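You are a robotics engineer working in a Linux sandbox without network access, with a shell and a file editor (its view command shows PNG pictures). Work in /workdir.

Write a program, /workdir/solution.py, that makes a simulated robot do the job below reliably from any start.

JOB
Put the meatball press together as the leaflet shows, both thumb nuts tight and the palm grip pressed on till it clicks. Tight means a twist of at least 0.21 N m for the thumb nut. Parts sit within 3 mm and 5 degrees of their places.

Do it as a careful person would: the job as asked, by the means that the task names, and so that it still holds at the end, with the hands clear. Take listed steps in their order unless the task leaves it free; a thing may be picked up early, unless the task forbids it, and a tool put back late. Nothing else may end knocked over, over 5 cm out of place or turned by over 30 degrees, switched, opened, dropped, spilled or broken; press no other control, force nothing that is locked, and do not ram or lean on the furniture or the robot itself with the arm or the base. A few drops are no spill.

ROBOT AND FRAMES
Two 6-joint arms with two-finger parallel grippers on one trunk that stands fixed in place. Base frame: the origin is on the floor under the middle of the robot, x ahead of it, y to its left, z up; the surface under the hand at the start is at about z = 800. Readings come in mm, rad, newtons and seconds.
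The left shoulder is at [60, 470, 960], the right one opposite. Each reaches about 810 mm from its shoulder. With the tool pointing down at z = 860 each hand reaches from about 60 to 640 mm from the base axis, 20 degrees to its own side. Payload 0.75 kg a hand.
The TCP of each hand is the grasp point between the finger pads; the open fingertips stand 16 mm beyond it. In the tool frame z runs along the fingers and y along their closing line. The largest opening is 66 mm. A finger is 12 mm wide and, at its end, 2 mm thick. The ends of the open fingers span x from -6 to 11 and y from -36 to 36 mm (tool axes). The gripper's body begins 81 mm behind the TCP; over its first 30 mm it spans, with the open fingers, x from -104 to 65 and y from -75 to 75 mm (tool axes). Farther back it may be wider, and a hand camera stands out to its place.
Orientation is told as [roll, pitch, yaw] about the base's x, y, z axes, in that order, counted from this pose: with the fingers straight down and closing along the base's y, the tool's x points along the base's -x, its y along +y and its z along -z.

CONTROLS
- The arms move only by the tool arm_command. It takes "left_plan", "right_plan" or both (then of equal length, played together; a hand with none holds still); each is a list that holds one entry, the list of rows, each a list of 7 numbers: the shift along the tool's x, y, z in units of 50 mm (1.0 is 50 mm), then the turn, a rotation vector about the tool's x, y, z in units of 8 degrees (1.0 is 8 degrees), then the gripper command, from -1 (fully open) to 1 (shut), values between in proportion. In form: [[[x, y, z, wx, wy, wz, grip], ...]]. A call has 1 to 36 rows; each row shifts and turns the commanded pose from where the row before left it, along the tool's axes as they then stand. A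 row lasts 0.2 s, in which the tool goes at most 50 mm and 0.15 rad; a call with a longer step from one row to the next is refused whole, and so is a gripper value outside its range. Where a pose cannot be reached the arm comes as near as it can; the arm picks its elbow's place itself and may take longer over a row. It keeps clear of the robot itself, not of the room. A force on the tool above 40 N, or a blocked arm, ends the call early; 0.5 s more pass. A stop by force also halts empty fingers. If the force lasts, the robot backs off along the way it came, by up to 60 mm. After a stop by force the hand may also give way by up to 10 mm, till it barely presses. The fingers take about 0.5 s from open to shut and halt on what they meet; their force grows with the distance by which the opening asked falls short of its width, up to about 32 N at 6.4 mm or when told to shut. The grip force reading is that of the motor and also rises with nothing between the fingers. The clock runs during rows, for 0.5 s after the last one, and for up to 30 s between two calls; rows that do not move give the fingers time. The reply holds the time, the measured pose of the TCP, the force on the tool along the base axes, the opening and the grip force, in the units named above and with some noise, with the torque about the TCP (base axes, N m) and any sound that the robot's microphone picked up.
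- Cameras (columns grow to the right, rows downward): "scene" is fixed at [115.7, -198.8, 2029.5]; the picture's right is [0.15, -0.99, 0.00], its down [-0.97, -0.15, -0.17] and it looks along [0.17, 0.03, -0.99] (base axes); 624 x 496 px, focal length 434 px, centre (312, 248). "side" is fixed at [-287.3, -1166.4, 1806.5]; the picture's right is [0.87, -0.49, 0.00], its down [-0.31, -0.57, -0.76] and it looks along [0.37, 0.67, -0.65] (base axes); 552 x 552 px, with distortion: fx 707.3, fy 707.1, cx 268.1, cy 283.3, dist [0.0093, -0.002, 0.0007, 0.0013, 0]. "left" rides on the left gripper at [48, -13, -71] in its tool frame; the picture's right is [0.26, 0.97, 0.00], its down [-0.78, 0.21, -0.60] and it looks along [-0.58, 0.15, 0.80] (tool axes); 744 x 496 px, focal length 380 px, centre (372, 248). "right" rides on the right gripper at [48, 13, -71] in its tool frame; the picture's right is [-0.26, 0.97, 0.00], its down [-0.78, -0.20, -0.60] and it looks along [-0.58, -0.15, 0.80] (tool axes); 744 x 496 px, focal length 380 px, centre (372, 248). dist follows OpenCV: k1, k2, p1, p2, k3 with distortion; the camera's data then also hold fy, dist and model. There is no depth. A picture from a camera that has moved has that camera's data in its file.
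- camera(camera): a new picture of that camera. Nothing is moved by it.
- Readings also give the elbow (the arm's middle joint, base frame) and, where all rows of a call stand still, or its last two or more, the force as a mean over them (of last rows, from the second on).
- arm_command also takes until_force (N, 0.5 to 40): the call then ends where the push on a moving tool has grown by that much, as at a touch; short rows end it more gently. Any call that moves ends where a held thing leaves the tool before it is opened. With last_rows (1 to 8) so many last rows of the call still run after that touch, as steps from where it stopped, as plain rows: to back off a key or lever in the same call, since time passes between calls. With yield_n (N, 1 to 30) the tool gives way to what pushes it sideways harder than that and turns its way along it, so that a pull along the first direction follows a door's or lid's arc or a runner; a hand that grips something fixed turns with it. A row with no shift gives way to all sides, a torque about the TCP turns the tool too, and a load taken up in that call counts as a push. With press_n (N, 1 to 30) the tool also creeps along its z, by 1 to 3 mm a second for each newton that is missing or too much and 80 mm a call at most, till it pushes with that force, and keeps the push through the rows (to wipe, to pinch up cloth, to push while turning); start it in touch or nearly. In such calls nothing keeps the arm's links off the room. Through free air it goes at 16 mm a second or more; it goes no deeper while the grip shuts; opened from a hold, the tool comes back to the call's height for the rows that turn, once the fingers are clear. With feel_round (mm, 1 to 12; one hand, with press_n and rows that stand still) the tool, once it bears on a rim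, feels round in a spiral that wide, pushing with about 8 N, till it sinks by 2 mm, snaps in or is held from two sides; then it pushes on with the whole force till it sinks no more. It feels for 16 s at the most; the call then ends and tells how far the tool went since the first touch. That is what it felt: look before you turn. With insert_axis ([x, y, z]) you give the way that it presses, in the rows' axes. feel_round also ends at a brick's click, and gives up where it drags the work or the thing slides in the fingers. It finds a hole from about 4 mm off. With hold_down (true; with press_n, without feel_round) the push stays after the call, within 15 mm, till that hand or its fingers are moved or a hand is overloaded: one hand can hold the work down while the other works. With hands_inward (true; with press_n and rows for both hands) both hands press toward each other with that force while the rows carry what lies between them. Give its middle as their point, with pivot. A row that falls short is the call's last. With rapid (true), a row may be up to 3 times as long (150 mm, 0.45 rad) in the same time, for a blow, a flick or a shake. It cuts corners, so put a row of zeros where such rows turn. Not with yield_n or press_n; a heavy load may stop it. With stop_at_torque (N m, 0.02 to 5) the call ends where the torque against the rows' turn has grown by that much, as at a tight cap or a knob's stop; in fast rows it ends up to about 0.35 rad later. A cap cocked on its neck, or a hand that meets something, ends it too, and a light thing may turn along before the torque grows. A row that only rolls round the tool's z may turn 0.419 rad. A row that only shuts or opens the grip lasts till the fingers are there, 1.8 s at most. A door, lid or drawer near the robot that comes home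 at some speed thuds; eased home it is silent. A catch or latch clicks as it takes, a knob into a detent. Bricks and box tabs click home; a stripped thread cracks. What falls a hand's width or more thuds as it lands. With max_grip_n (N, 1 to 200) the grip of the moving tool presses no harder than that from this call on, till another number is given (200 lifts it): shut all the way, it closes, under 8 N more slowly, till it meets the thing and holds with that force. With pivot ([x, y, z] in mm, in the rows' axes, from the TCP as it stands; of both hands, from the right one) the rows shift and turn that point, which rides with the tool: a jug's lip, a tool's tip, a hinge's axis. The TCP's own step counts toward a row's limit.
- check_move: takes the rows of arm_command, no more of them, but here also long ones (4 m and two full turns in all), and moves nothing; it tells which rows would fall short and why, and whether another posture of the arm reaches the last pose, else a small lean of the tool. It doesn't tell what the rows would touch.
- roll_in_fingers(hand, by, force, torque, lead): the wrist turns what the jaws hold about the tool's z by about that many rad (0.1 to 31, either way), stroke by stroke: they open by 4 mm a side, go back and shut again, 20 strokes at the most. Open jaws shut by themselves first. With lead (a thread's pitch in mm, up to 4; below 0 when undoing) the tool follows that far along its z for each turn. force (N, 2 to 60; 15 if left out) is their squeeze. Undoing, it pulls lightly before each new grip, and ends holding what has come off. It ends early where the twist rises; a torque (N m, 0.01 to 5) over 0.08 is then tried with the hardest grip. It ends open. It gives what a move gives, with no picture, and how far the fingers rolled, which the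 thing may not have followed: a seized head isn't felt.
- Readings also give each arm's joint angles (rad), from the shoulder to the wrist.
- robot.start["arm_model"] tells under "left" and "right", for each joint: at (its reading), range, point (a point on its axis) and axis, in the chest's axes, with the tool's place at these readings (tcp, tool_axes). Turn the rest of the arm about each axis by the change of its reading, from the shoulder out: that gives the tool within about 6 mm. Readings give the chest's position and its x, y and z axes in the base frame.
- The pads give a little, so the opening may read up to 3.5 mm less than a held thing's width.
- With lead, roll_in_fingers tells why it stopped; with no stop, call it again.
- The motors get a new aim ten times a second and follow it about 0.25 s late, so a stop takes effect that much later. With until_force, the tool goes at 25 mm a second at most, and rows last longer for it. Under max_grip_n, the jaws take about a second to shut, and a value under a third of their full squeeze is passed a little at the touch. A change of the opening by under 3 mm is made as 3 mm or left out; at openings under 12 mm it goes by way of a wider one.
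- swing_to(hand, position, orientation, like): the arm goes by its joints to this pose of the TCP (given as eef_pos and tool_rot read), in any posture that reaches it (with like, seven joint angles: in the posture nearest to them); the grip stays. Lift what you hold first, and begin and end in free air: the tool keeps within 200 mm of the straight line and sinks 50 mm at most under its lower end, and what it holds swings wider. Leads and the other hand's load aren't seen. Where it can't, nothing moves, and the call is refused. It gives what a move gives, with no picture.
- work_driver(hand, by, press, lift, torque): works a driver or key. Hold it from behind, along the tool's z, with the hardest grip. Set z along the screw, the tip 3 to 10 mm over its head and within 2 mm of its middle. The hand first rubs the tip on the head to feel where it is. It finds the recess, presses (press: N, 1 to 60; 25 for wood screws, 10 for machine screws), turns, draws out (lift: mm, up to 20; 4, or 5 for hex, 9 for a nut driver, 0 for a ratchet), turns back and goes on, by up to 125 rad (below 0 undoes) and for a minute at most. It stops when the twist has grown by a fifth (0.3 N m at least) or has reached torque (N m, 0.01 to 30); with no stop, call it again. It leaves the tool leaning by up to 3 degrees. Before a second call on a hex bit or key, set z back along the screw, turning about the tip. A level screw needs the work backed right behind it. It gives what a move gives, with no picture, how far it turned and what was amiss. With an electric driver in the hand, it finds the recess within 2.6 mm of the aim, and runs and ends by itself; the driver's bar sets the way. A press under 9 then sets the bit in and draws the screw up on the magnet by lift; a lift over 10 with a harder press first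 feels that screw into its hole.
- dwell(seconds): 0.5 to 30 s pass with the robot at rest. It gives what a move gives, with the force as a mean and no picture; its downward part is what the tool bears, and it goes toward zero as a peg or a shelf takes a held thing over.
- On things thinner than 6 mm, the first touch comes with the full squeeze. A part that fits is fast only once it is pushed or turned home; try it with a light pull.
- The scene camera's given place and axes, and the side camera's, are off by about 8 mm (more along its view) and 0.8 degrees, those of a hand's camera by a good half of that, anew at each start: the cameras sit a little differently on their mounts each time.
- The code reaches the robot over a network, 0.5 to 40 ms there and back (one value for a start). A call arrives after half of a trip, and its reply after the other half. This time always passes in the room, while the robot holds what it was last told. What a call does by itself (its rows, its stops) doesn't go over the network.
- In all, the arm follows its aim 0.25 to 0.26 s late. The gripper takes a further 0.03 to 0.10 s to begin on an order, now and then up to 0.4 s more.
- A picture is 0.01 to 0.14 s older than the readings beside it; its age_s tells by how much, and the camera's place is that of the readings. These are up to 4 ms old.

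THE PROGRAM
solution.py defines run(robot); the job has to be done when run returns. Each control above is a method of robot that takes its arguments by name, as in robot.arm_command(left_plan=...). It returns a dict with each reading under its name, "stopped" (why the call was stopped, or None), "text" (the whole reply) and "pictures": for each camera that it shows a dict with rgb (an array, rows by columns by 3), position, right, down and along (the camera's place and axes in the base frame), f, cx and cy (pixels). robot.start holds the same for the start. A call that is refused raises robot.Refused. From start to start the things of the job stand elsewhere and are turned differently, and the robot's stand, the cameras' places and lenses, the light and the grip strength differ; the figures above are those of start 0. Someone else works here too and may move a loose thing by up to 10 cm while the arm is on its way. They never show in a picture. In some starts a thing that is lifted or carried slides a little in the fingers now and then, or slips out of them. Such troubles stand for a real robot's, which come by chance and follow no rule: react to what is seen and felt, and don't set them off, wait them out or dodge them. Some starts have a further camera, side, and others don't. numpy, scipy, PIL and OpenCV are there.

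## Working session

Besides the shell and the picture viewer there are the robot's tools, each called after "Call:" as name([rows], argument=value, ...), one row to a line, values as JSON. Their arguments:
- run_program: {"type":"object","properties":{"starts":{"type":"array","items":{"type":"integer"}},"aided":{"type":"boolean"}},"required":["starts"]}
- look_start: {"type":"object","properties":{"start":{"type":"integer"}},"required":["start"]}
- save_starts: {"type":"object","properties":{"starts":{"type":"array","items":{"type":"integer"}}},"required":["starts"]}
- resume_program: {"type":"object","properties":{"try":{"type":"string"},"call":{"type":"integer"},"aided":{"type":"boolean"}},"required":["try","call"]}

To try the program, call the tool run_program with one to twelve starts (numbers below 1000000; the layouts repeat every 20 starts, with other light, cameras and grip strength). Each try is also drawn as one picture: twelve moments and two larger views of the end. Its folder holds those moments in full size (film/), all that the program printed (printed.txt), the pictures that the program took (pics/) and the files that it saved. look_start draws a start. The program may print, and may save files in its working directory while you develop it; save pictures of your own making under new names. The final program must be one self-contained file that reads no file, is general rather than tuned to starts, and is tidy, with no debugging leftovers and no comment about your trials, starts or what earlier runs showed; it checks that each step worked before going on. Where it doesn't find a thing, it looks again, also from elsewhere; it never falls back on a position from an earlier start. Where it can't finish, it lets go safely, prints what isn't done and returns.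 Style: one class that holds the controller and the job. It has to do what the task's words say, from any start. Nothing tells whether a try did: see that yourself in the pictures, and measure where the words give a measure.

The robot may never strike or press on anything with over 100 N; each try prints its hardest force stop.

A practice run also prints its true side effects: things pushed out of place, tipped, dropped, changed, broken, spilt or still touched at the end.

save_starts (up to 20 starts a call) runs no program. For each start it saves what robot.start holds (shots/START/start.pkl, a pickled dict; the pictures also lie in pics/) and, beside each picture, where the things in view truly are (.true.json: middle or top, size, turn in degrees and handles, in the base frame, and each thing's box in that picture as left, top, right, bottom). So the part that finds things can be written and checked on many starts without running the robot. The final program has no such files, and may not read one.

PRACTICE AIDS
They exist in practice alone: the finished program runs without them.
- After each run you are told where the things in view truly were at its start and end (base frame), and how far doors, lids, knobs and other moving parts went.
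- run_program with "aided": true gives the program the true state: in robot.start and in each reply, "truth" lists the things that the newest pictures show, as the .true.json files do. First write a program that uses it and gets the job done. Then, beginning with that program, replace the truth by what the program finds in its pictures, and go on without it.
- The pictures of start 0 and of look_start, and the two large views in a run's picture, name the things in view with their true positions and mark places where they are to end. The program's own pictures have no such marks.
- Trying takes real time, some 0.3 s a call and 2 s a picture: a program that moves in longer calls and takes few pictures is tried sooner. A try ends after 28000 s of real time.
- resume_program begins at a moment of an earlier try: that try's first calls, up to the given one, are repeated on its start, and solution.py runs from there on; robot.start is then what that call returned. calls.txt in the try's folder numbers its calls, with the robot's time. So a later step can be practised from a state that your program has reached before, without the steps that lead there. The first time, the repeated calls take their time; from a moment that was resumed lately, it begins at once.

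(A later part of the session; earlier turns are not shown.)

```bash
cd /workdir/dev; cat src/00_head.py src/10_class.py src/50_handling.py src/70_job.py
```

```text
"""Assembles the meatball press with two soft arms, guided by the hands' cameras.

Lengths are in mm, angles in rad. A pose is a pair (position, axes) in the robot's base frame.
"""
from functools import partial
from itertools import product
from types import SimpleNamespace as Record

import cv2
import numpy as np
from scipy.spatial.transform import Rotation

# ---------------------------------------------------------------- the robot

HANDS = ('left', 'right')
OTHER = {'left': 'right', 'right': 'left'}
SIDE = {'left': 1, 'right': -1}
SHOULDER = {hand: np.array([60., 470. * SIDE[hand], 960.]) for hand in HANDS}
READING_SIGN = {'left': np.array([-1., 1, 1, -1, 1, -1]), 'right': np.ones(6)}
JOINT_AXIS = (2, 1, 1, 2, 1, 2)
JOINT_LOW = np.array([-2.0, -1.5, 0.46, -2.9, 0.28, -2.92])
JOINT_HIGH = np.array([2.0, 1.15, 2.75, 2.9, 2.05, 2.92])
LINK = np.array([[0, 0, 0], [59.55, 0, 300], [0, 0, 200], [0, 0, 100], [0, 0, 104.74], [0, 0, 95]])
LINK_MASS = np.array([0, .793, .322, .415, .115, .594])
LINK_CENTRE = np.array([[0, 0, 0], [21, 0, 226], [0, 0, 106], [0, 7, 51], [-10, 0, 47], [-24, 0, 4]])
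SAG = np.array([0, 1.5, 2.5, 12, 10, 10]) * 1e-3  # rad for each N m of the arm's own weight
GIVE = np.array([23, 3.8, 4.4, 100, 27, 96]) * 1e-3  # rad for each N m of a load
FRICTION = np.array([1.5, 9.5, 6.5, 1.5, 3, 2]) * 1e-3  # how far a joint's aim has to lead it
CREEP_TIME = 12.  # s in which a resting joint makes up most of that lead
FULL_OPENING = 66.
DOWN = np.diag([-1., 1, -1])
UP = np.array([0., 0, 1])

# How an arm and its camera differ from their readings: the unknowns and their spreads. PLAY changes with the posture.
OFFSET, FLEX, PLAY = slice(0, 6), slice(6, 12), slice(12, 18)
STAND, LEAN, MOUNT = slice(18, 21), slice(21, 24), slice(24, 30)
ARM_SPREAD = np.r_[.01, .02, .02, .03, .03, .05, 1e-6, .002, .002, .008, .008, .004, .001, .001, .001, .002, .002, .002,
                   [5] * 3, [.006] * 3, [5.5] * 3, [.007] * 3]

# A finger's sections: tool z, then from and to along tool x, then its two faces beyond the half opening.
FINGER = np.array([[16, -1.5, 8.3, 0, 2], [0, -6.5, 13, 1.3, 9.5], [-20, -14, 19, 3, 18],
                   [-45, -24, 28, 5, 26], [-56, -22, 24, 6, 26], [-75, -18, 20, 7, 26]])
PAD = np.array([3.3, 0, 6])
# The corners of its outline in the hand's own camera, likewise.
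FINGER_RIDGE = np.array([[15.7, 17.5, -20], [8.2, 2.1, 16], [8.3, 0, 16], [-1.6, 0, 16], [-14.2, 3.5, -20]])



class PressAssembler:
    """The controller for both arms and the job that they do."""

    class Trouble(Exception):
        """A step that did not work."""

    def __init__(self, robot):
        self.robot = robot
        self.mishaps = self.Trouble, robot.Refused, np.linalg.LinAlgError
        self.reply = robot.start
        self.rng = np.random.default_rng(0)
        self.spread = np.zeros((0, 0))
        self.arm = {hand: Record(errors=np.zeros(len(ARM_SPREAD)), slot=self.new_unknowns(ARM_SPREAD),
                                 goal=self.joints(hand), last_seen=self.joints(hand), slack=np.zeros(6),
                                 friction=FRICTION.copy(), opening=FULL_OPENING, held=None, push=0., free=True,
                                 eye=self.nominal_eye(hand)) for hand in HANDS}
        self.steps = leaflet_seats()
        self.parts, self.misses, self.tried = [], [], []
        self.unseen, self.tight = [UNSEEN_PARTS], False
        self.last_known, self.changes = np.zeros(3), np.zeros(TABLE_GRID.shape[:2])
        self.board = self.base = self.first_sight = None

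    # ------------------------------------------------------------ taking a part

    def holds(self, hand, sort):
        """Whether the shut fingers stand as far apart as this sort of part is wide."""
        return -min(5.5, .7 * sort.width) < self.width(hand) - sort.width < 8

    def confirm_hold(self, plan):
        """Checks that the part is still in the fingers."""
        if not self.holds(plan.hand, plan.part.kind):
            self.forget(plan.part)
            raise self.Trouble(f'the {plan.part.kind.name} is not in the fingers')

    def take(self, plan, lightly=False):
        """Grips a part."""
        hand, part, sort = plan.hand, plan.part, plan.part.kind
        part.pose = plan.origin
        self.park(OTHER[hand])
        opening = min(sort.width + 14, FULL_OPENING)
        self.travel(hand, self.reach(hand, backed(onto(part.pose, plan.grip), APPROACH)), opening)
        self.loosen([part], [1, 1, .2, .003, .003, .01])
        self.look(hand, part)
        self.misses.append((sort, part.pose[0]))
        if part.fit.count and not part.fit.good:
            self.forget(part)
            raise self.Trouble(f'the {sort.name} is not where it was')
        self.settle(hand, backed(onto(part.pose, plan.grip), APPROACH), across=2.5, along=2.5)
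        self.slide(hand, onto(part.pose, plan.grip), 8)
        self.look(hand, part)
        self.settle(hand, onto(part.pose, plan.grip), across=1, along=1)
        self.grip(hand, sort.width - 2.5 if lightly else 0, 4)
        self.arm[hand].goal, plan.origin = self.joints(hand), part.pose
        position, axes = onto(inverse(self.tool_pose(hand)), part.pose)
        position[1] = sort.offset - axes[1, 2] * sort.grip_at
        self.reset(part, (position, axes), [1.5, .7, 1.5, .02, .04, .02], about=PAD)
        part.hand, self.arm[hand].held = hand, part
        self.confirm_hold(plan)
        self.misses.pop()

    def inspect(self, plan, hands):
        """Measures, through these hands' cameras, how a part lies in the fingers and how it stands to the press."""
        self.confirm_hold(plan)
        self.loosen([plan.part], [.6, .15, .6, .005, .02, .005], PAD)
        views = [self.look(hand) for hand in hands]
        self.retrace(plan.part, views)
        for view in views:
            plan.part.fit = self.observe(view, plan.part)

    # ------------------------------------------------------------ fitting it

    def height(self, part):
        """How far a part's underside is above that of the base."""
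        return self.pose_of(part)[0][2] - self.base.pose[0][2]

    def aim(self, plan, height):
        """The tool's pose with the held part upright at this height, in line with the thing that guides it."""
        point = onto(plan.guide.pose, (np.array([0, plan.seat.y, height - self.height(plan.guide)]), np.eye(3)))[0]
        return onto((point, self.base.pose[1] @ spin(2, plan.yaw)), inverse(plan.part.pose))

    def allow_for_touch(self):
        """The press stands loose and its parts have play, so each touch may shift them."""
        fitted = [part for part in self.parts if part.seat]
        self.loosen([self.base] + fitted, [1.2, 1.2, 0, 0, 0, .012])
        for part in fitted:
            self.loosen([part], [.3, .3, .1, .004, .004, 0 if part.kind.round else .004])

    def lift(self, plan):
        """Raises a part that has just been gripped, as far as there is room, and looks how it lies in the fingers."""
        hand, rises = plan.hand, np.arange(0, 46, 9)
        position, axes = self.tool_pose(hand)
        angles = self.readings_for(hand, position + np.outer(rises, UP), np.broadcast_to(axes, (len(rises), 3, 3)))
        gaps = self.clearance(hand, angles, self.width(hand))
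        self.slide(hand, (position + UP * rises[np.cumprod(gaps > min(gaps[0], 3) - 2).sum() - 1], axes), 8)
        self.inspect(plan, [hand])

    def bring(self, plan):
        """Carries a part to above its seat, unless it is there, and has the other hand watch from the side."""
        hand, seat, part = plan.hand, plan.seat, plan.part
        plan.guide, plan.watchers = self.guide(seat.gates[0][0]), [hand]
        if self.over(self.pose_of(part), seat):
            plan.yaw = self.yaw_on_base(part)
        else:
            self.lift(plan)
            yaws = np.radians(np.arange(0, 360, 5 if part.kind.round else 180))
            costs = self.rate_placings(hand, part, seat, onto((np.zeros(3), spin(2, yaws)), inverse(part.pose)))
            if np.isinf(costs.min()):
                raise self.Trouble(f'the {part.kind.name} cannot be fitted as it lies in the fingers')
            plan.yaw = yaws[costs.argmin()]
            entry = seat.z + seat.drop
            above = np.array([self.readings_for(hand, *self.aim(plan, entry + rise)) for rise in (26, 20, 14)])
            self.travel(hand, above[np.argmax(np.minimum(self.clearance(hand, above, self.width(hand), part), 8))])
        stages = [self.arm[hand].goal]
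        stages += [self.reach(hand, self.aim(plan, seat.z + share * seat.drop)) for share in (.5, 0)]
        target = self.seat_pose(seat)[0] + UP * (.35 * seat.drop + 8)
        across = bearing_of(self.tool_pose(hand)[1][:, 2]) + SIDE[hand] * np.pi / 2
        natural = bearing_of(target - SHOULDER[OTHER[hand]])
        bearing = natural + .5 * wrap(across - natural, np.pi)
        angles = self.viewpoint(OTHER[hand], target, 190 + .4 * seat.drop, 25, bearing, 0, [self.base], stages)
        if angles is not None:
            self.travel(OTHER[hand], angles, FULL_OPENING)
            plan.watchers = [OTHER[hand], hand]
        self.inspect(plan, plan.watchers)

    def yaw_on_base(self, part):
        """How a part is turned on the base; for one that spans the posts, the nearest way that it fits."""
        yaw = bearing_of(self.pose_of(part)[1][:, 0] @ self.base.pose[1])
        return yaw if part.kind.round else yaw - wrap(yaw, np.pi)

    def line_up(self, plan, height):
        """Brings a held part over its guide, by sight."""
        ends = [0] if plan.part.kind.round else POSTS
        for _ in range(3):
            points = [onto(plan.part.pose, (np.array([0, y, 0]), np.eye(3)))[0] for y in ends]
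            miss = self.miss(plan.hand, self.aim(plan, height), points)
            self.settle(plan.hand, self.aim(plan, height), points, .5 + .2 * (len(ends) - 1), 1)
            if (miss < [1.5, 12]).all():
                return
            self.inspect(plan, plan.watchers)

    def wiggle(self, plan, start, end, radius):
        """Lowers a held part from one height to another: straight, or in three circles of this radius."""
        rows = np.arange(1, 27 if radius else 10)
        swell = np.minimum(np.minimum(rows, rows[-1] - rows) / 3, 1)[:, None]
        circles = spin(2, rows * 2 * np.pi / 8)[..., 0] * radius * swell
        position, axes = self.aim(plan, start)
        descent = np.minimum(rows / (rows[-1] - 1), 1)[:, None] * (self.aim(plan, end)[0] - position)
        path = self.reach(plan.hand, (position + circles + descent, np.broadcast_to(axes, (len(rows), 3, 3))))
        self.follow(plan.hand, path, touching=True)
        self.allow_for_touch()
        self.confirm_hold(plan)

    def relax(self, hand):
        """Takes the load off whatever the tool touches."""
        self.slide(hand, raised(self.tool_pose(hand), .5), touching=True)

    def thread(self, plan, entry):
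        """Gets a held part onto or into its guide, which begins at this height."""
        enough = max(entry - 4, plan.seat.z + 2.5)
        for _ in range(4):
            self.line_up(plan, entry + 4)
            for above, below, radius in ((4, 8, 0), (2, 9, 2), (2, 10, 3.5)):
                self.wiggle(plan, entry + above, max(entry - below, plan.seat.z - 5), radius)
                if self.height(plan.part) < enough:
                    break
            else:
                self.slide(plan.hand, raised(self.tool_pose(plan.hand), max(entry + 6 - self.height(plan.part), 2)), 5)
            self.inspect(plan, plan.watchers)
            if self.height(plan.part) < enough:
                return
        raise self.Trouble(f'the {plan.part.kind.name} does not go on')

    def lower(self, plan):
        """Takes a held part down to its seat; the ring, with a finger inside it, only to where it slips on."""
        seat, part = plan.seat, plan.part
        if part.kind is RING:
            for count, rise in enumerate((4, 0, 0)):
                if count:
                    self.inspect(plan, plan.watchers)
                fingertips = (FINGER_RIDGE[2:4] - part.pose[0]) @ part.pose[1][:, 2]
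                self.line_up(plan, max(seat.z, seat.gates[0][1] + .7 - fingertips.min()) + rise)
            return
        for sort, entry in seat.gates:
            plan.guide = self.guide(sort)
            if self.height(part) > entry + 20:
                self.slide(plan.hand, self.aim(plan, entry + 7), 5)
                self.inspect(plan, plan.watchers)
            if self.height(part) > entry - 4:
                self.thread(plan, entry)
        if self.height(part) > seat.z + 1.5:
            self.slide(plan.hand, self.aim(plan, seat.z - 4), 7, touching=True)
            self.allow_for_touch()
            self.confirm_hold(plan)
        for radius in (1.2, 2.5):
            if self.height(part) > seat.z + 2.5:
                self.wiggle(plan, self.height(part), max(self.height(part) - 12, seat.z - 5), radius)
        if self.height(part) > seat.z + 2.5:
            self.inspect(plan, plan.watchers)
        if self.height(part) > seat.z + 2.5:
            raise self.Trouble(f'the {part.kind.name} sticks above its seat')

    def centre(self, plan):
        """Moves a part, within its seat's play, onto the base's axis, so that the stack's plays do not add up."""
        plan.guide = self.base
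        self.settle(plan.hand, self.aim(plan, plan.seat.z + 1.5), [plan.part.pose[0]], .8, 1.5)

    def let_go(self, hand, pose, spreads):
        """Opens the fingers round a part, which then has about this pose, and draws the hand back."""
        part = self.arm[hand].held
        self.relax(hand)
        self.grip(hand, min(part.kind.width + 9, FULL_OPENING), 3)
        self.arm[hand].held = part.hand = None
        self.reset(part, pose, spreads, self.base)
        self.back_off(hand)

    def release(self, plan):
        """Leaves a part on its seat, and looks whether it has stayed there."""
        part, seat = plan.part, plan.seat
        pose = self.seat_pose(seat)[0] - UP * seat.sinks, self.base.pose[1] @ spin(2, plan.yaw)
        self.let_go(plan.hand, pose, [.8, .8, .7, .01, .01, .008])
        part.seat = seat
        self.allow_for_touch()
        support = count = 0
        for hand in plan.watchers:
            self.look(hand, part)
            support, count = support + part.fit.support, count + part.fit.count
        if support < .13 * (count - 30):
            self.forget(part)
            raise self.Trouble(f'the {part.kind.name} has not stayed on its seat')
        if not self.sits(part.pose, seat) and part.kind is not PALM_GRIP:
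            part.seat = None
            raise self.Trouble(f'the {part.kind.name} is not down on its seat')
        seat.part = part

    def put_aside(self, plan):
        """Lifts a held part clear and lays it on the board; one that may topple there has to be found anew."""
        hand, part, seat = plan.hand, plan.part, plan.seat
        clear = seat.z + seat.drop + 14 if self.over(self.pose_of(part), seat) else 40
        if self.height(part) < clear - 8:
            self.slide(hand, raised(self.tool_pose(hand), clear - self.height(part)), 6)
        self.park(OTHER[hand])
        pose = self.choose_resting_place(hand)
        self.travel(hand, self.reach(hand, raised(pose, 35)))
        self.inspect(plan, [hand])
        self.slide(hand, pose, 5)
        self.settle(hand, pose, across=3, along=1.5)
        self.let_go(hand, self.pose_of(part), [2, 2, 1, .02, .02, .03])
        if lean_of(part.pose[1]) > 8:
            self.forget(part)

    def nudge(self, plan, shift):
        """Pinches a part lightly, shifts it just above the ground and leaves it there."""
        hand = plan.hand
        self.take(plan, lightly=True)
        position, axes = self.tool_pose(hand)
        for step in (UP * 4, UP * 4 + shift):
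            self.slide(hand, (position + step, axes), 4)
        self.settle(hand, (position + shift, axes), across=3, along=1)
        self.let_go(hand, self.pose_of(plan.part), [3, 3, .5, .01, .01, .05])

    def back_off(self, hand):
        """Draws an open hand away from what is between its fingers: backwards, or else more upwards."""
        position, axes = self.tool_pose(hand)
        options = []
        for back, rise in ((45, 3), (40, 15), (30, 30), (15, 40), (25, 3), (0, 45), (0, 20)):
            way = UP * rise - axes[:, 2] * back
            positions = position + np.outer([.2, .4, .7, 1], way)
            angles = self.readings_for(hand, positions, np.broadcast_to(axes, (len(positions), 3, 3)))
            gaps = self.clearance(hand, angles, self.width(hand))
            options.append((min(gaps.min(), 1) + min(gaps[-1], 6) / 6 - len(options) / 4, way))
        self.slide(hand, (position + max(options, key=lambda option: option[0])[1], axes), 8)

    def press_home(self, plan):
        """Pushes the held palm grip down, ever harder, till it clicks."""
        self.relax(plan.hand)
        place = self.arm[plan.hand].goal
        for push in np.arange(8, 44, 3):
            moved = self.follow(plan.hand, [place] * 3, touching=True, push=push)
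            clicked = any(word in self.reply['text'].partition('heard:')[2] for word in ('snap', 'click'))
            if clicked or not moved:
                break
        self.follow(plan.hand, [self.joints(plan.hand)] * 4, touching=True)
        if not clicked:
            raise self.Trouble('the palm grip does not click')

    # ------------------------------------------------------------ the job

    def fit_part(self):
        """Fits a loose part to a seat that is due; one that lies too awkwardly for that is first laid down anew."""
        if self.unknown_parts():
            self.search()
        seats = self.seats_due()
        parts = [part for part in self.parts if part.kind is seats[0].kind and not part.seat]
        for part, seat in product(parts, seats):
            if self.sits(part.pose, seat) and part.kind is not PALM_GRIP:
                part.seat, seat.part = seat, part
                return
            if self.over(part.pose, seat):
                parts, seats = [part], [seat]
        plan = self.choose_grip(parts, seats, DEPTHS[:1])
        if plan.cost > 15:
            plan = self.choose_grip(parts, seats, DEPTHS)
        if plan.strain > 14:
            easiest = self.choose_any_grip(getattr(plan, 'part', parts[0]), seats[0])
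            plan = easiest if easiest.cost + 5 < plan.strain else plan
        if np.isinf(plan.cost):
            self.misses.append((parts[0].kind, parts[0].pose[0]))
            self.forget(parts[0])
            raise self.Trouble(f'there is no way to grip the {seats[0].kind.name}')
        self.tried.append(plan)
        if plan.depth < FIRM_DEPTH and (shift := self.choose_shift(plan)) is not None:
            self.nudge(plan, shift)
            raise self.Trouble(f'the {seats[0].kind.name} had to be shifted to make room for the fingers')
        self.take(plan)
        if not plan.direct:
            raise self.Trouble(f'the {seats[0].kind.name} has to be laid down anew')
        self.bring(plan)
        self.lower(plan)
        if any(seats[0].kind is sort for sort in (CUP, DIE, BARREL)):
            self.centre(plan)
        if seats[0].kind is PALM_GRIP:
            self.press_home(plan)
        self.release(plan)

    def recover(self):
        """Frees the hands after a step that went wrong."""
        for hand in HANDS:
            part = self.arm[hand].held
            if part and self.holds(hand, part.kind):
                self.put_aside(self.tried[-1])
                continue
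            if part:
                self.forget(part)
            if self.clearance(hand, self.joints(hand)[None], self.width(hand))[0] < 5:
                self.grip(hand, min(self.width(hand) + 10, FULL_OPENING))
                self.back_off(hand)

    def attempt(self, action, *arguments):
        """Does a step, and does it anew where it goes wrong."""
        for count in range(ATTEMPTS):
            try:
                if count:
                    self.recover()
                return action(*arguments)
            except self.mishaps as trouble:
                print('Trouble:', trouble)
        raise self.Trouble(f'a step went wrong {ATTEMPTS} times')

    def assemble(self):
        """Finds the things and goes through the leaflet's steps."""
        self.attempt(self.survey)
        for step in self.steps:
            while not all(seat.part for seat in step):
                self.tried = []
                self.attempt(self.fit_part)
            if step[0].kind is NUT and not self.tight:
                for seat in step + step[:1]:
                    self.attempt(self.tighten, seat.part)
                self.tight = True

    def withdraw(self):
        """Sets down what a hand still holds, and takes both hands away."""
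        self.recover()
        for hand in HANDS:
            self.park(hand)

    def work(self):
        """Does the job, clears the hands and tells what is not done."""
        for stage in (self.assemble, partial(self.attempt, self.withdraw)):
            try:
                stage()
            except self.Trouble as trouble:
                print('Giving up:', trouble)
        undone = [f'fitting the {seat.kind.name}' for step in self.steps for seat in step if not seat.part]
        undone += ['tightening the thumb nuts'] * (not self.tight)
        print('Not done: ' + ', '.join(undone) if undone else 'The press is put together.')
```

```bash
cd /workdir/dev; cat src/30_plan.py; grep -n "ATTEMPTS\|FIRM_DEPTH\|DEPTHS" src/*.py | head -20
```

```text
    # ------------------------------------------------------------ keeping clear

    def balls(self, hand, angles, opening, hold=None):
        """Centres (for each set of readings) and radii of balls that cover an arm, with a part that it holds."""
        local = hand_balls(hand, opening)
        if hold:
            cover = thing_balls(hold.kind)
            local = np.vstack([local, np.c_[hold.pose[0] + cover[:, :3] @ hold.pose[1].T, cover[:, 3]]])
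        position, axes = self.tool_pose(hand, angles)
        origins = SHOULDER[hand] + links(angles)[0]
        t = np.linspace(0, 1, 8)[:, None]
        limbs = [origins[:, 2:3] + t * (origins[:, 4:5] - origins[:, 2:3]),
                 origins[:, :1] + t[4:] * (origins[:, 2:3] - origins[:, :1])]
        centres = np.concatenate([position[:, None] + local[:, :3] @ np.swapaxes(axes, 1, 2), *limbs], 1)
        return centres.astype(np.float32), np.r_[local[:, 3], [45] * 12].astype(np.float32)

    def obstacles(self, skip=()):
        """Pairs of a pose and the pieces that stand there."""
        found = [((np.zeros(3), np.eye(3)), ROBOT_STAND), (self.board.pose, SURROUNDINGS + self.unseen),
                 (onto(self.board.pose, (LEAFLET_FOOT, spin(1, LEAFLET_LEAN))), [LEAFLET])]
        return found + [(item.pose, solids(item.kind)) for item in [self.base] + self.parts
                        if not item.hand and not any(item is other for other in skip)]

    def clearance(self, hand, angles, opening, hold=None, skip=(), others=None):
        """The least gap (up to 30 mm) between an arm and all else; others: the other arm's readings to allow for."""
        gaps = np.full(len(angles), -100.)
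        reached = ~np.isnan(angles).any(1)
        if not reached.any():
            return gaps
        centres, radii = self.balls(hand, angles[reached], opening, hold)
        groups = [np.arange(len(radii) - 12), np.arange(len(radii) - 12, len(radii))]
        least = np.full(len(centres), 30.)
        for group in groups:
            middle = centres[:, group].mean(1)
            span = (np.linalg.norm(centres[:, group] - middle[:, None], axis=2) + radii[group]).max() + 30
            for (position, axes), pieces in self.obstacles(skip):
                for piece in pieces:
                    if piece.centre[2] > 700 and group is groups[1]:
                        continue
                    near = (distance_to(piece, (middle - position) @ axes) < span) & (least > -2)
                    if near.any():
                        points = (centres[near][:, group] - position.astype(np.float32)) @ axes.astype(np.float32)
                        least[near] = np.minimum(least[near], (distance_to(piece, points) - radii[group]).min(1))
        for readings in [self.joints(OTHER[hand])] if others is None else others:
            theirs, sizes = self.balls(OTHER[hand], readings[None], self.width(OTHER[hand]), self.arm[OTHER[hand]].held)
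            apart = np.linalg.norm(centres[:, ::-3, None] - theirs[0, ::-3], axis=3) - radii[::-3, None] - sizes[::-3]
            least = np.minimum(least, apart.min((1, 2)) - 20)
        folded = (angles[reached, 4] > 1.65) & (np.abs(angles[reached, 5]) > 1.9)
        gaps[reached] = np.where(folded, -100, least)
        return gaps

    def ways(self, hand, start, goal):
        """Ways through joint space, by their corners: straight, with the arm lifted, and along arcs of the tool."""
        lift = np.array([0, -1, .15, 0, .5, 0])
        ways = [[start, start + first * lift, goal + second * lift, goal]
                for first, second in product((0, .1, .2, .3, .45, .6), repeat=2)]
        for _ in range(100):
            stray = self.rng.normal(0, [.15, .15, .25, .3, .3, .3], (2, 6)) + self.rng.uniform(0, .7, (2, 1)) * lift
            ways.append([start, start + self.rng.uniform(0, .4) * (goal - start) + stray[0],
                         goal + self.rng.uniform(0, .4) * (start - goal) + stray[1], goal])
        t = np.linspace(0, 1, 13)[:, None]
        positions, axes = self.tool_pose(hand, start + t * (goal - start))
        for reach in np.linspace(.3, 1, 160)**2:
            late = np.outer([1, 2], UP) * (positions[-1, 2] - positions[0, 2]) / 3 * self.rng.uniform()
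            first, second = self.rng.normal([0, 0, 100], [50, 70, 100], (2, 3)) * reach - late
            arc = positions[0] + t * (positions[-1] - positions[0]) + 3 * t * (1 - t) * ((1 - t) * first + t * second)
            way = np.vstack([start, self.readings_for(hand, arc, axes)[1:-1], goal])
            if np.abs(np.diff(way, axis=0)).max() < .6:
                ways.append(way)
        return [np.clip(way, np.minimum(JOINT_LOW, start), np.maximum(JOINT_HIGH, start)) for way in ways]

    def varied(self, hand, way):
        """A way like this one, with a stretch of it straightened and shifted, mostly downwards."""
        t = np.linspace(0, 1, 13)[:, None]
        middle, breadth = self.rng.uniform(), self.rng.uniform(.15, .5)
        bump = np.exp(-((t - middle) / breadth)**2) * np.minimum(np.minimum(t, 1 - t) * 6, 1)
        corners = resampled(way, t[:, 0], marks_along(way))
        corners += bump * self.rng.uniform(0, .3) * (way[0] + t * (way[-1] - way[0]) - corners)
        positions, axes = self.tool_pose(hand, corners)
        corners[1:-1] = self.readings_for(hand, positions + bump * self.rng.normal([0, 0, -10], 18), axes)[1:-1]
        return corners if np.abs(np.diff(corners, axis=0)).max() < .6 else way

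    def route(self, hand, goal, opening):
        """A short, free way: low and over the board with a part in the hand, high while a part is astray."""
        def rated(way):
            marks = marks_along(way)
            along = np.linspace(0, marks[-1], int(3 + marks[-1] / 16))
            samples = resampled(way, along / marks[-1], marks)
            x, _, z = ((SHOULDER[hand] + links(samples)[0][:, 6] - self.board.pose[0]) @ self.board.pose[1]).T
            if arm.held:
                risk = np.maximum(np.abs(x) - 70, 0) / 25 + z / 70
            else:
                risk = np.maximum(160 - z, 0) / (10 if astray else 200)
            wanted = np.minimum(26 if arm.held else 22,
                                np.minimum(ends[0] + along / 6, ends[1] + (marks[-1] - along) / 6) - 2)
            return Record(way=way, cost=marks[-1] * (1 + risk.mean()), samples=samples, wanted=wanted, gap=-np.inf)

        def keeps(option, least):
            for stride in (5, 1):
                gaps = self.clearance(hand, option.samples[::stride], opening, arm.held)
                option.gap = (gaps - option.wanted[::stride]).min()
                if option.gap < least:
                    return False
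            return True

        arm, astray = self.arm[hand], self.unknown_parts()
        ends = self.clearance(hand, np.array([arm.goal, goal]), opening, arm.held)
        best = Record(way=None, gap=-14.)
        for _ in range(3):
            for option in sorted(map(rated, self.ways(hand, arm.goal, goal)), key=lambda option: option.cost):
                if best.gap < 0 and keeps(option, best.gap):
                    best = option
            if best.gap > -8:
                break
        if best.way is None:
            raise self.Trouble(f'the {hand} arm has no free way')
        for _ in range(200 if arm.held else 0):
            option = rated(self.varied(hand, best.way))
            if option.cost < best.cost and keeps(option, min(best.gap, 0)):
                best = option
        return best.way

    def travel(self, hand, goal, opening=None):
        """Takes an arm through free air to the given readings."""
        arm = self.arm[hand]
        opening = arm.opening if opening is None else opening
        way = self.route(hand, goal, max(opening, self.width(hand)))
        path = np.vstack([self.sweep(way, 20, .07) if arm.held else self.sweep(way), goal])
        self.follow(hand, path, [opening] * len(path))

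    # ------------------------------------------------------------ choosing grips

    @staticmethod
    def grip_poses(sort, heading, tilt, roll, depth=1.):
        """Tool poses, in a part's axes, that put the pads on it.

        A depth below 1 takes the part nearer to the fingertips, and one below FIRM_DEPTH also higher up.
        """
        axes = attitude(heading, tilt, roll)
        corners = np.array([[-1.5, 0, 16], [8.3, 0, 16]])
        lowest = corners[np.argmin((axes @ corners.T)[..., 2, :], -1)]
        drop = np.maximum(apply(axes, PAD - lowest)[..., 2], 1)
        share = np.minimum((sort.grip_at - sort.tip_floor) / drop, np.maximum(depth, FIRM_DEPTH))
        level = np.minimum(sort.grip_at + 10 * np.maximum(FIRM_DEPTH - depth, 0), sort.height - 3 + share * drop)
        touch = lowest + share[..., None] * (PAD - lowest) + [0, sort.offset, 0]
        return UP * level[..., None] - apply(axes, touch), axes

    def rate_poses(self, hand, stages, skip):
        """The cost of each of a set of tool paths, given as stages of (positions, axes, opening)."""
        gap, cost = np.full(len(stages[0][0]), 12.), 0
        for position, axes, opening in stages:
            angles = self.readings_for(hand, position, axes)
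            angles[gap < -1.5] = np.nan
            gap = np.minimum(gap, self.clearance(hand, angles, opening, skip=skip, others=()))
            room = np.minimum(np.minimum((angles - JOINT_LOW) * [1, 1, .4, 1, 1, 1], JOINT_HIGH - angles), .3)
            cramped = (40 * (.3 - room)**2 + .5 * (.33 / (room + .03) - 1)**2).sum(1)
            cost = np.maximum(cost, cramped + .3 * angles[:, 3]**2 + .1 * angles[:, 5]**2)
        return np.where(gap > -1.5, cost + 12 / (np.maximum(gap, 0) + .5) + 10 * np.maximum(-gap, 0), np.inf)

    def rate_picks(self, hand, part, pose, grips):
        """The cost of taking a part, at this pose, with each of these grips; more where the camera can't see it."""
        position, axes = onto(pose, grips)
        wide = min(part.kind.width + 14, FULL_OPENING)
        stages = [(position - back * axes[..., 2], axes, wide) for back in (0, 15, 30, APPROACH)]
        middle, eyes = pose[0] + pose[1] @ part.kind.middle, onto(stages[-1][:2], self.arm[hand].eye)[0]
        hidden = sum(first_hit(pieces, (middle - place) @ frame, (eyes - place) @ frame, 0) < 1
                     for pieces, (place, frame) in self.blockers(part))
        return self.rate_poses(hand, stages + [(position + UP * 20, axes, part.kind.width)], [part]) + 4 * hidden

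    def rate_placings(self, hand, part, seat, grips):
        """The cost of lowering a part onto its seat with each of these grips, and of leaving it there."""
        position, axes = onto(self.seat_pose(seat), grips)
        loose = min(part.kind.width + 9, FULL_OPENING)
        stages = [(position + UP * rise, axes, part.kind.width) for rise in np.linspace(seat.drop + 14, 0, 5)[:-1]]
        stages = [(position - back * axes[..., 2] + UP * 2, axes, loose) for back in (0, 20, 45)] + stages
        return self.rate_poses(hand, stages, [part, self.guide(DIE)] if part.kind is RING else [part])

    def seat_pose(self, seat):
        """Where a seat is at present."""
        return onto(self.base.pose, (np.array([0, seat.y, seat.z]), np.eye(3)))

    def guide(self, sort):
        """The thing of this sort, which guides a later part to its seat."""
        return self.base if sort is BASE else next(part for part in self.parts if part.kind is sort)

    def grip_choices(self, sort, depths, tilts):
        """All grips on a sort of part at these depths and tilts (degrees); the heading changes fastest."""
        headings = np.arange(-180, 180, 10) if sort.round else np.r_[sort.headings, np.add(sort.headings, 180)]
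        depth, roll, tilt, heading = map(np.ravel, np.meshgrid(depths, (0, 180), tilts, headings, indexing='ij'))
        return Record(poses=self.grip_poses(sort, *np.radians([heading, tilt, roll]), depth), count=len(headings),
                      depth=depth, cost=roll / 180 + 10 * (1 - depth)**2 + 3 * (1 - depth))

    def novelty(self, hand, grips):
        """A cost for grips that are like those which have been tried in vain."""
        return sum(2.5 * (np.abs(grips[1][:, 2, 2] - plan.grip[1][2, 2]) < .06)
                   + 2.5 * (grips[1][..., 2] @ plan.grip[1][:, 2] > .95)
                   for plan in self.tried if plan.hand == hand)

    def choose_grip(self, parts, seats, depths):
        """The best way to take one of these parts to one of these seats, with the fingers at one of these depths."""
        sort = parts[0].kind
        choices = self.grip_choices(sort, depths, np.arange(0, 76, 5))
        grips = choices.poses
        liking = choices.cost + ((lean_of(grips[1] @ DOWN) - sort.tilt) / 12)**2
        stances = [(part, part.pose) for part in parts]
        stances += [(part, onto(pose, flipped(sort)))
                    for part, pose in stances if sort.reversible and lean_of(pose[1]) > 45]
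        best = Record(cost=np.inf, strain=np.inf)
        for hand in HANDS:
            picks = [self.rate_picks(hand, part, pose, grips) for part, pose in stances]
            for seat in seats if np.isfinite(picks).any() else ():
                placing = self.rate_placings(hand, parts[0], seat, grips)
                if sort.round:
                    placing = np.repeat(placing.reshape(-1, choices.count).min(1), choices.count)
                else:
                    placing = np.repeat(placing.reshape(-1, 2, choices.count // 2).min(1, keepdims=True), 2, 1).ravel()
                for (part, pose), picking in zip(stances, picks):
                    cost = picking + placing + liking + self.novelty(hand, grips)
                    i = np.argmin(cost)
                    if cost[i] < best.cost:
                        best = Record(cost=cost[i], hand=hand, part=part, origin=pose, seat=seat, direct=True,
                                      grip=(grips[0][i], grips[1][i]), depth=choices.depth[i],
                                      strain=picking[i] + choices.cost[i])
        return best

    def choose_any_grip(self, part, seat):
        """The best way to take a part only to lay it down anew: also by its underside, a bar also off its middle."""
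        sort = part.kind
        widest = max(solids(sort), key=lambda piece: piece.half[0])
        sides = [(sort, (np.array([0., y, 0]), np.eye(3))) for y in ((0, 20, -20, 35, -35) if sort is BRIDGE else (0,))]
        if 180 in sort.lies:
            sides.append((Record(**{**vars(sort), 'grip_at': sort.height - widest.centre[2], 'tip_floor': 2}),
                          flipped(sort)))
        best = Record(cost=np.inf)
        for hand, (side, frame) in product(HANDS, sides):
            choices = self.grip_choices(side, DEPTHS, np.arange(0, 101, 10))
            grips = onto(frame, choices.poses)
            cost = (self.rate_picks(hand, part, part.pose, grips) + choices.cost + self.novelty(hand, grips)
                    + np.maximum(lean_of(grips[1] @ DOWN) - 45, 0) / 3 + abs(frame[0][1]) / 5)
            i = np.argmin(cost)
            if cost[i] < best.cost:
                best = Record(cost=cost[i], hand=hand, part=part, origin=part.pose, seat=seat, direct=False,
                              grip=(grips[0][i], grips[1][i]), depth=choices.depth[i])
        return best

    def choose_shift(self, plan):
        """For a part that can only be pinched by its edge: a short, level shift that lets it be gripped in full."""
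        part, hand = plan.part, plan.hand
        position, axes = raised(onto(plan.origin, plan.grip), 4)
        hold, best = Record(kind=part.kind, pose=inverse(plan.grip)), Record(cost=np.inf, shift=None)
        for length, direction in product((20, 40), spin(2, np.radians(np.arange(0, 360, 30)))[..., 0]):
            shift = length * direction
            positions = position + np.outer(np.linspace(0, 1, 6), shift)
            angles = self.readings_for(hand, positions, np.broadcast_to(axes, (len(positions), 3, 3)))
            gaps = self.clearance(hand, angles, part.kind.width, hold, [part], others=())
            if gaps.min() > min(gaps[0], 2) - 1 > -10:
                part.pose = plan.origin[0] + shift, plan.origin[1]
                cost = self.choose_grip([part], [plan.seat], DEPTHS[:1]).cost + length / 10
                if cost < best.cost:
                    best = Record(cost=cost, shift=shift)
        part.pose = plan.origin
        return best.shift

    def choose_resting_place(self, hand):
        """The tool's pose that sets its part down on a free stretch of the board, as upright as can be."""
        part = self.arm[hand].held
        spots = np.array([(x, y * SIDE[hand], 14.) for x in range(-40, 71, 10) for y in range(140, 341, 10)])
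        room = np.min([distance_to(piece, spots) for piece in SURROUNDINGS[2:]], 0)
        spots = self.board.pose[0] + spots @ self.board.pose[1].T
        for item in [self.base] + [other for other in self.parts if not other.hand]:
            room = np.minimum(room, np.min([distance_to(piece, (spots - item.pose[0]) @ item.pose[1])
                                            for piece in solids(item.kind)], 0) / 1.5)
        stretch = np.abs(np.linalg.norm(spots - SHOULDER[hand], axis=1) - 480)
        spot = spots[np.argmax(np.minimum(room, 50) - stretch / 20)]
        rise, heading, tilt, roll = map(np.ravel, np.meshgrid([0, 7, 14], range(0, 360, 10), range(0, 71, 5), (0, 180)))
        axes = attitude(*np.radians([heading, tilt, roll]))
        rims = np.vstack([border(piece)[0] + UP * end * piece.half[2]
                          for piece in solids(part.kind) for end in (-1, 1)])
        positions = spot - apply(axes, part.pose[0] + part.pose[1] @ part.kind.middle)
        positions[:, 2] = self.base.pose[0][2] + rise - (axes[:, 2] @ (part.pose[0] + rims @ part.pose[1].T).T).min(1)
        stages = [(positions - back * axes[..., 2], axes, min(part.kind.width + 9, FULL_OPENING)) for back in (0, 30)]
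        stages.append((positions + UP * 35, axes, part.kind.width))
        angles = self.readings_for(hand, positions + UP * 8, axes)
        gaps = self.clearance(hand, angles, self.width(hand), part, others=())
        cost = self.rate_poses(hand, stages, ()) + lean_of(axes @ part.pose[1]) / 2 + rise / 3
        cost += 2 * np.maximum(2 - gaps, 0)
        if np.isinf(cost.min()):
            raise self.Trouble(f'there is no room for the {part.kind.name}')
        return positions[cost.argmin()], axes[cost.argmin()]

src/07_shapes.py:81:ATTEMPTS = 8  # for each step
src/07_shapes.py:82:DEPTHS, FIRM_DEPTH = (1, .65, .4, .15, -.1), .4  # of a grip, see grip_poses
src/30_plan.py:137:        A depth below 1 takes the part nearer to the fingertips, and one below FIRM_DEPTH also higher up.
src/30_plan.py:143:        share = np.minimum((sort.grip_at - sort.tip_floor) / drop, np.maximum(depth, FIRM_DEPTH))
src/30_plan.py:144:        level = np.minimum(sort.grip_at + 10 * np.maximum(FIRM_DEPTH - depth, 0), sort.height - 3 + share * drop)
src/30_plan.py:236:            choices = self.grip_choices(side, DEPTHS, np.arange(0, 101, 10))
src/30_plan.py:258:                cost = self.choose_grip([part], [plan.seat], DEPTHS[:1]).cost + length / 10
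src/70_job.py:16:        plan = self.choose_grip(parts, seats, DEPTHS[:1])
src/70_job.py:18:            plan = self.choose_grip(parts, seats, DEPTHS)
src/70_job.py:27:        if plan.depth < FIRM_DEPTH and (shift := self.choose_shift(plan)) is not None:
src/70_job.py:56:        for count in range(ATTEMPTS):
src/70_job.py:63:        raise self.Trouble(f'a step went wrong {ATTEMPTS} times')
```

```bash
cd /workdir/runs; for s in 111 131 151 171; do echo "== $s"; grep -n -i "lightly\|Trouble\|gripped" 037_start$s/trace.txt | awk 'BEGIN{p=0} /lightly/{p=4} p>0{print substr($0,1,220); p--}' | head -24; done
```

```text
== 111
333:== thumb nut right (80,45,0) y62 cost 22.2 #818 t1366 real 3117 d-0.1 {'lightly': True}
336:  #836 gripped 19.4 N F(-8.3,-7.2,5.8) w33.3
337:Trouble: the thumb nut had to be shifted to make room for the fingers
340:Trouble: the thumb nut is not where it was
351:== thumb nut right (30,20,0) y62 cost 22.2 #868 t1488 real 3328 d0.15 {'lightly': True}
354:  #880 gripped 16.3 N F(-9.1,-8.3,2.1) w29.4
355:Trouble: the thumb nut had to be shifted to make room for the fingers
359:  #901 gripped 32.9 N F(-5.8,-2.2,2.1) w28.5
== 131
334:== thumb nut right (80,45,0) y62 cost 23.2 #834 t1401 real 3182 d-0.1 {'lightly': True}
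337:  #849 gripped 0.1 N F(2.4,2.2,-1.5) w28.0
338:Trouble: the thumb nut had to be shifted to make room for the fingers
341:Trouble: the thumb nut is not where it was
352:== thumb nut right (90,50,0) y62 cost 27.2 #881 t1515 real 3360 d-0.1 {'lightly': True}
355:  #896 gripped 0.0 N F(5.5,3.2,-3.9) w28.0
356:Trouble: the thumb nut had to be shifted to make room for the fingers
359:Trouble: the thumb nut is not where it was
370:== thumb nut right (90,55,0) y62 cost 32.6 #927 t1634 real 3528 d-0.1 {'lightly': True}
373:  #938 gripped 19.1 N F(1.7,-0.2,-4.9) w33.0
374:Trouble: the thumb nut had to be shifted to make room for the fingers
375:== thumb nut left (-90,55,0) y62 cost 29.8 #946 t1693 real 3638 d-0.1 {'lightly': True}
378:  #960 gripped 9.0 N F(5.8,-4,0.3) w28.0
379:Trouble: the thumb nut had to be shifted to make room for the fingers
383:  #979 gripped 33.1 N F(-6.4,-5.2,3) w29.0
== 151
294:== thumb nut right (80,45,0) y62 cost 23.3 #745 t1235 real 2945 d-0.1 {'lightly': True}
297:  #761 gripped 17.5 N F(3,1,-0.5) w32.9
299:Trouble: the right arm was stopped: stopped in row 2 (right hand): the held thing left the tool; the commanded pose is now the measured one
304:Trouble: the thumb nut is not where it was
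315:== thumb nut right (30,20,0) y62 cost 20.0 #795 t1367 real 3188 d0.15 {'lightly': True}
318:  #807 gripped 9.7 N F(-1.4,-1.1,-0.4) w29.4
319:Trouble: the thumb nut had to be shifted to make room for the fingers
323:  #828 gripped 31.6 N F(12.4,8.5,0.3) w28.8
== 171
308:== thumb nut right (80,45,0) y62 cost 23.6 #762 t1219 real 2812 d-0.1 {'lightly': True}
311:  #773 gripped 23.7 N F(-4.9,-4.3,5.1) w33.5
312:Trouble: the thumb nut had to be shifted to make room for the fingers
316:  #798 gripped 33.0 N F(3.3,3,0.3) w28.9
```

```bash
cd /workdir/runs; sed -n 325,395p 037_start131/trace.txt | cut -c1-230; grep -n "^NUT\|^SPACER\|NUT =" -A3 ../dev/src/07_shapes.py | head -30
```

```text
  #814 r B47/7/s0
      held 48/39/s1 at(-0.6,-60.7,198.9) e(0.4,0.3,-0.1) t0/1
  #822 wiggle 0 to 179: 181.0 F(1,1.6,3.2) w28.0
  #824 l B45/13/s0
  #826 r B-
      held 47/38/s2 at(-0.4,-62.3,188) e(-0.4,-0.3,0) t0/1
  #827 release at 176.5 F(2.2,1.2,10.6) w27.8
  #832 l B45/11/s0! 46/49/s1 at(0.3,-62.1,183.9) e(0.3,-0.1,-0.1) t0/0
  #834 r B32/5/s0! 47/52/s1 at(0.1,-61.7,184) e(0.1,0.3,0) t0/0
== thumb nut right (80,45,0) y62 cost 23.2 #834 t1401 real 3182 d-0.1 {'lightly': True}
  #838 r B54/21/s2 47/53/s1 at(119.7,-53.1,-1.4) e(-0.3,-1.1,0.6) t0/0
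  #842 r B29/7/s1! 46/52/s1 at(119.8,-52.8,-1.4) e(-0.2,-0.8,0.6) t0/0
  #849 gripped 0.1 N F(2.4,2.2,-1.5) w28.0
Trouble: the thumb nut had to be shifted to make room for the fingers
== thumb nut right (40,35,0) y62 cost 6.9 #858 t1464 real 3239 d1 
  #861 r B- 1/1/s0! at(142.5,-53.4,-0.8) e(22.5,1.6,1.2) t0/0
Trouble: the thumb nut is not where it was
  ARRIVED #863 (-4,-104,20) (136,-64,20) true
  #866 r B61/64/s1
  #869 r B68/55/s1
  #872 r B81/85/s1
  missing ['thumb nut'] real 3280
  #875 r B92/66/s0
  #878 r B80/38/s0
  #881 r B93/52/s0
  FOUND thumb nut 0.47 at(120.9,-54.5,-1.3) e(0.9,0.5,0.7) t1/0
  missing [] real 3326
== thumb nut right (90,50,0) y62 cost 27.2 #881 t1515 real 3360 d-0.1 {'lightly': True}
  #884 r B58/24/s1 48/54/s1 at(120.9,-53.8,-1.2) e(0.9,1.2,0.8) t1/0
  #888 r B25/5/s1! 46/48/s5 at(121.1,-54,-1.3) e(1.1,1,0.7) t0/0
  #896 gripped 0.0 N F(5.5,3.2,-3.9) w28.0
Trouble: the thumb nut had to be shifted to make room for the fingers
== thumb nut left (-70,40,0) y62 cost 5.9 #903 t1573 real 3420 d1 
  #907 l B59/17/s0 2/2/s1! at(142.1,-20,-0.9) e(21.1,35,1.1) t0/0
Trouble: the thumb nut is not where it was
  ARRIVED #909 (-4,-104,20) (136,-64,20) true
  #912 r B67/70/s2
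  #915 r B70/58/s1
  #918 r B83/85/s0
  missing ['thumb nut'] real 3466
  #921 r B91/65/s0
  #924 r B82/41/s1
  #927 r B93/52/s1
  FOUND thumb nut 0.48 at(121.6,-54.8,-1.1) e(0.6,0.2,0.9) t1/0
  missing [] real 3506
== thumb nut right (90,55,0) y62 cost 32.6 #927 t1634 real 3528 d-0.1 {'lightly': True}
  #930 r B50/26/s3 49/54/s1 at(121.9,-53.9,-1.1) e(0.9,1.1,0.9) t1/0
  #934 r B50/13/s1 46/47/s10 at(122.2,-54.3,-1.2) e(1.2,0.7,0.8) t1/0
  #938 gripped 19.1 N F(1.7,-0.2,-4.9) w33.0
Trouble: the thumb nut had to be shifted to make room for the fingers
== thumb nut left (-90,55,0) y62 cost 29.8 #946 t1693 real 3638 d-0.1 {'lightly': True}
  #950 l B49/18/s1 45/47/s1 at(120.4,-53.8,-1.9) e(0.4,-0.8,0.1) t0/0
  #955 l B41/13/s0 44/44/s2 at(120.3,-53.2,-1.8) e(0.3,-0.2,0.2) t0/0
  #960 gripped 9.0 N F(5.8,-4,0.3) w28.0
Trouble: the thumb nut had to be shifted to make room for the fingers
== thumb nut right (40,35,0) y62 cost 12.8 #967 t1747 real 3684 d1 
  #971 r B- 50/56/s1 at(142.7,-40.3,-1.6) e(0.7,-0.3,0.4) t1/0
  #976 r B- 45/52/s1 at(143,-40,-1.6) e(1,0,0.4) t1/0
  #979 gripped 33.1 N F(-6.4,-5.2,3) w29.0
  #982 r B-
      held 52/44/s0 at(141.8,-40.8,36.8) e(0.8,0.2,-0.2) t1/1
  #986 l B27/5/s0! plunger:16/6/s0!
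  #988 r B37/10/s0
      held 40/33/s0 at(-1.7,61.3,226.4) e(0.3,0.3,0.4) t1/1
  #991 l B24/2/s2!
  #993 r B44/4/s0!
      held 51/42/s0 at(-0.3,64.2,198.1) e(-0.3,0.2,1.1) t0/1
  #1004 l B31/6/s1! plunger:17/4/s0!
  #1006 r B21/3/s1!
      held 49/40/s1 at(0.5,62,201.7) e(-0.5,1,0.7) t1/1
  #1016 wiggle 0 to 179: 186.0 F(8.4,11.7,6.1) w29.0
110:NUT = kind('thumb nut', [drum(17.3, (0, 6), BRASS, 'sB'), drum(29.8, (6, 14.3), BRASS, 'TsB'),
111-                         drum(27.6, (14.3, 15), BRASS, 'T'), bore(8.4, 15), bore(8.4, 0, edges='B')],
112-           .06, 29.5, 10.5, 35, 3.5, lies=(45, 90, 180))
113-PALM_GRIP = kind('palm grip', [drum(23, (0, 17.5), BLACK, 'sb'), drum(35.5, (17.5, 26.5), BLACK, 'tsb'),
--
139:NUT_HOME, THREAD_PITCH = 169., 1.25
140:NUT_TWIST = .29  # N m, safely above the 0.21 that counts as tight
141-
142-# What a loose part may rest on, in the board's axes: the table and the board's floor, rim and ribs.
143-GROUND = ([block((-150, 900), (-900, 900), (-50, 0)), block((-105, 105), (-390, 390), (-50, BOARD_FLOOR))]
```

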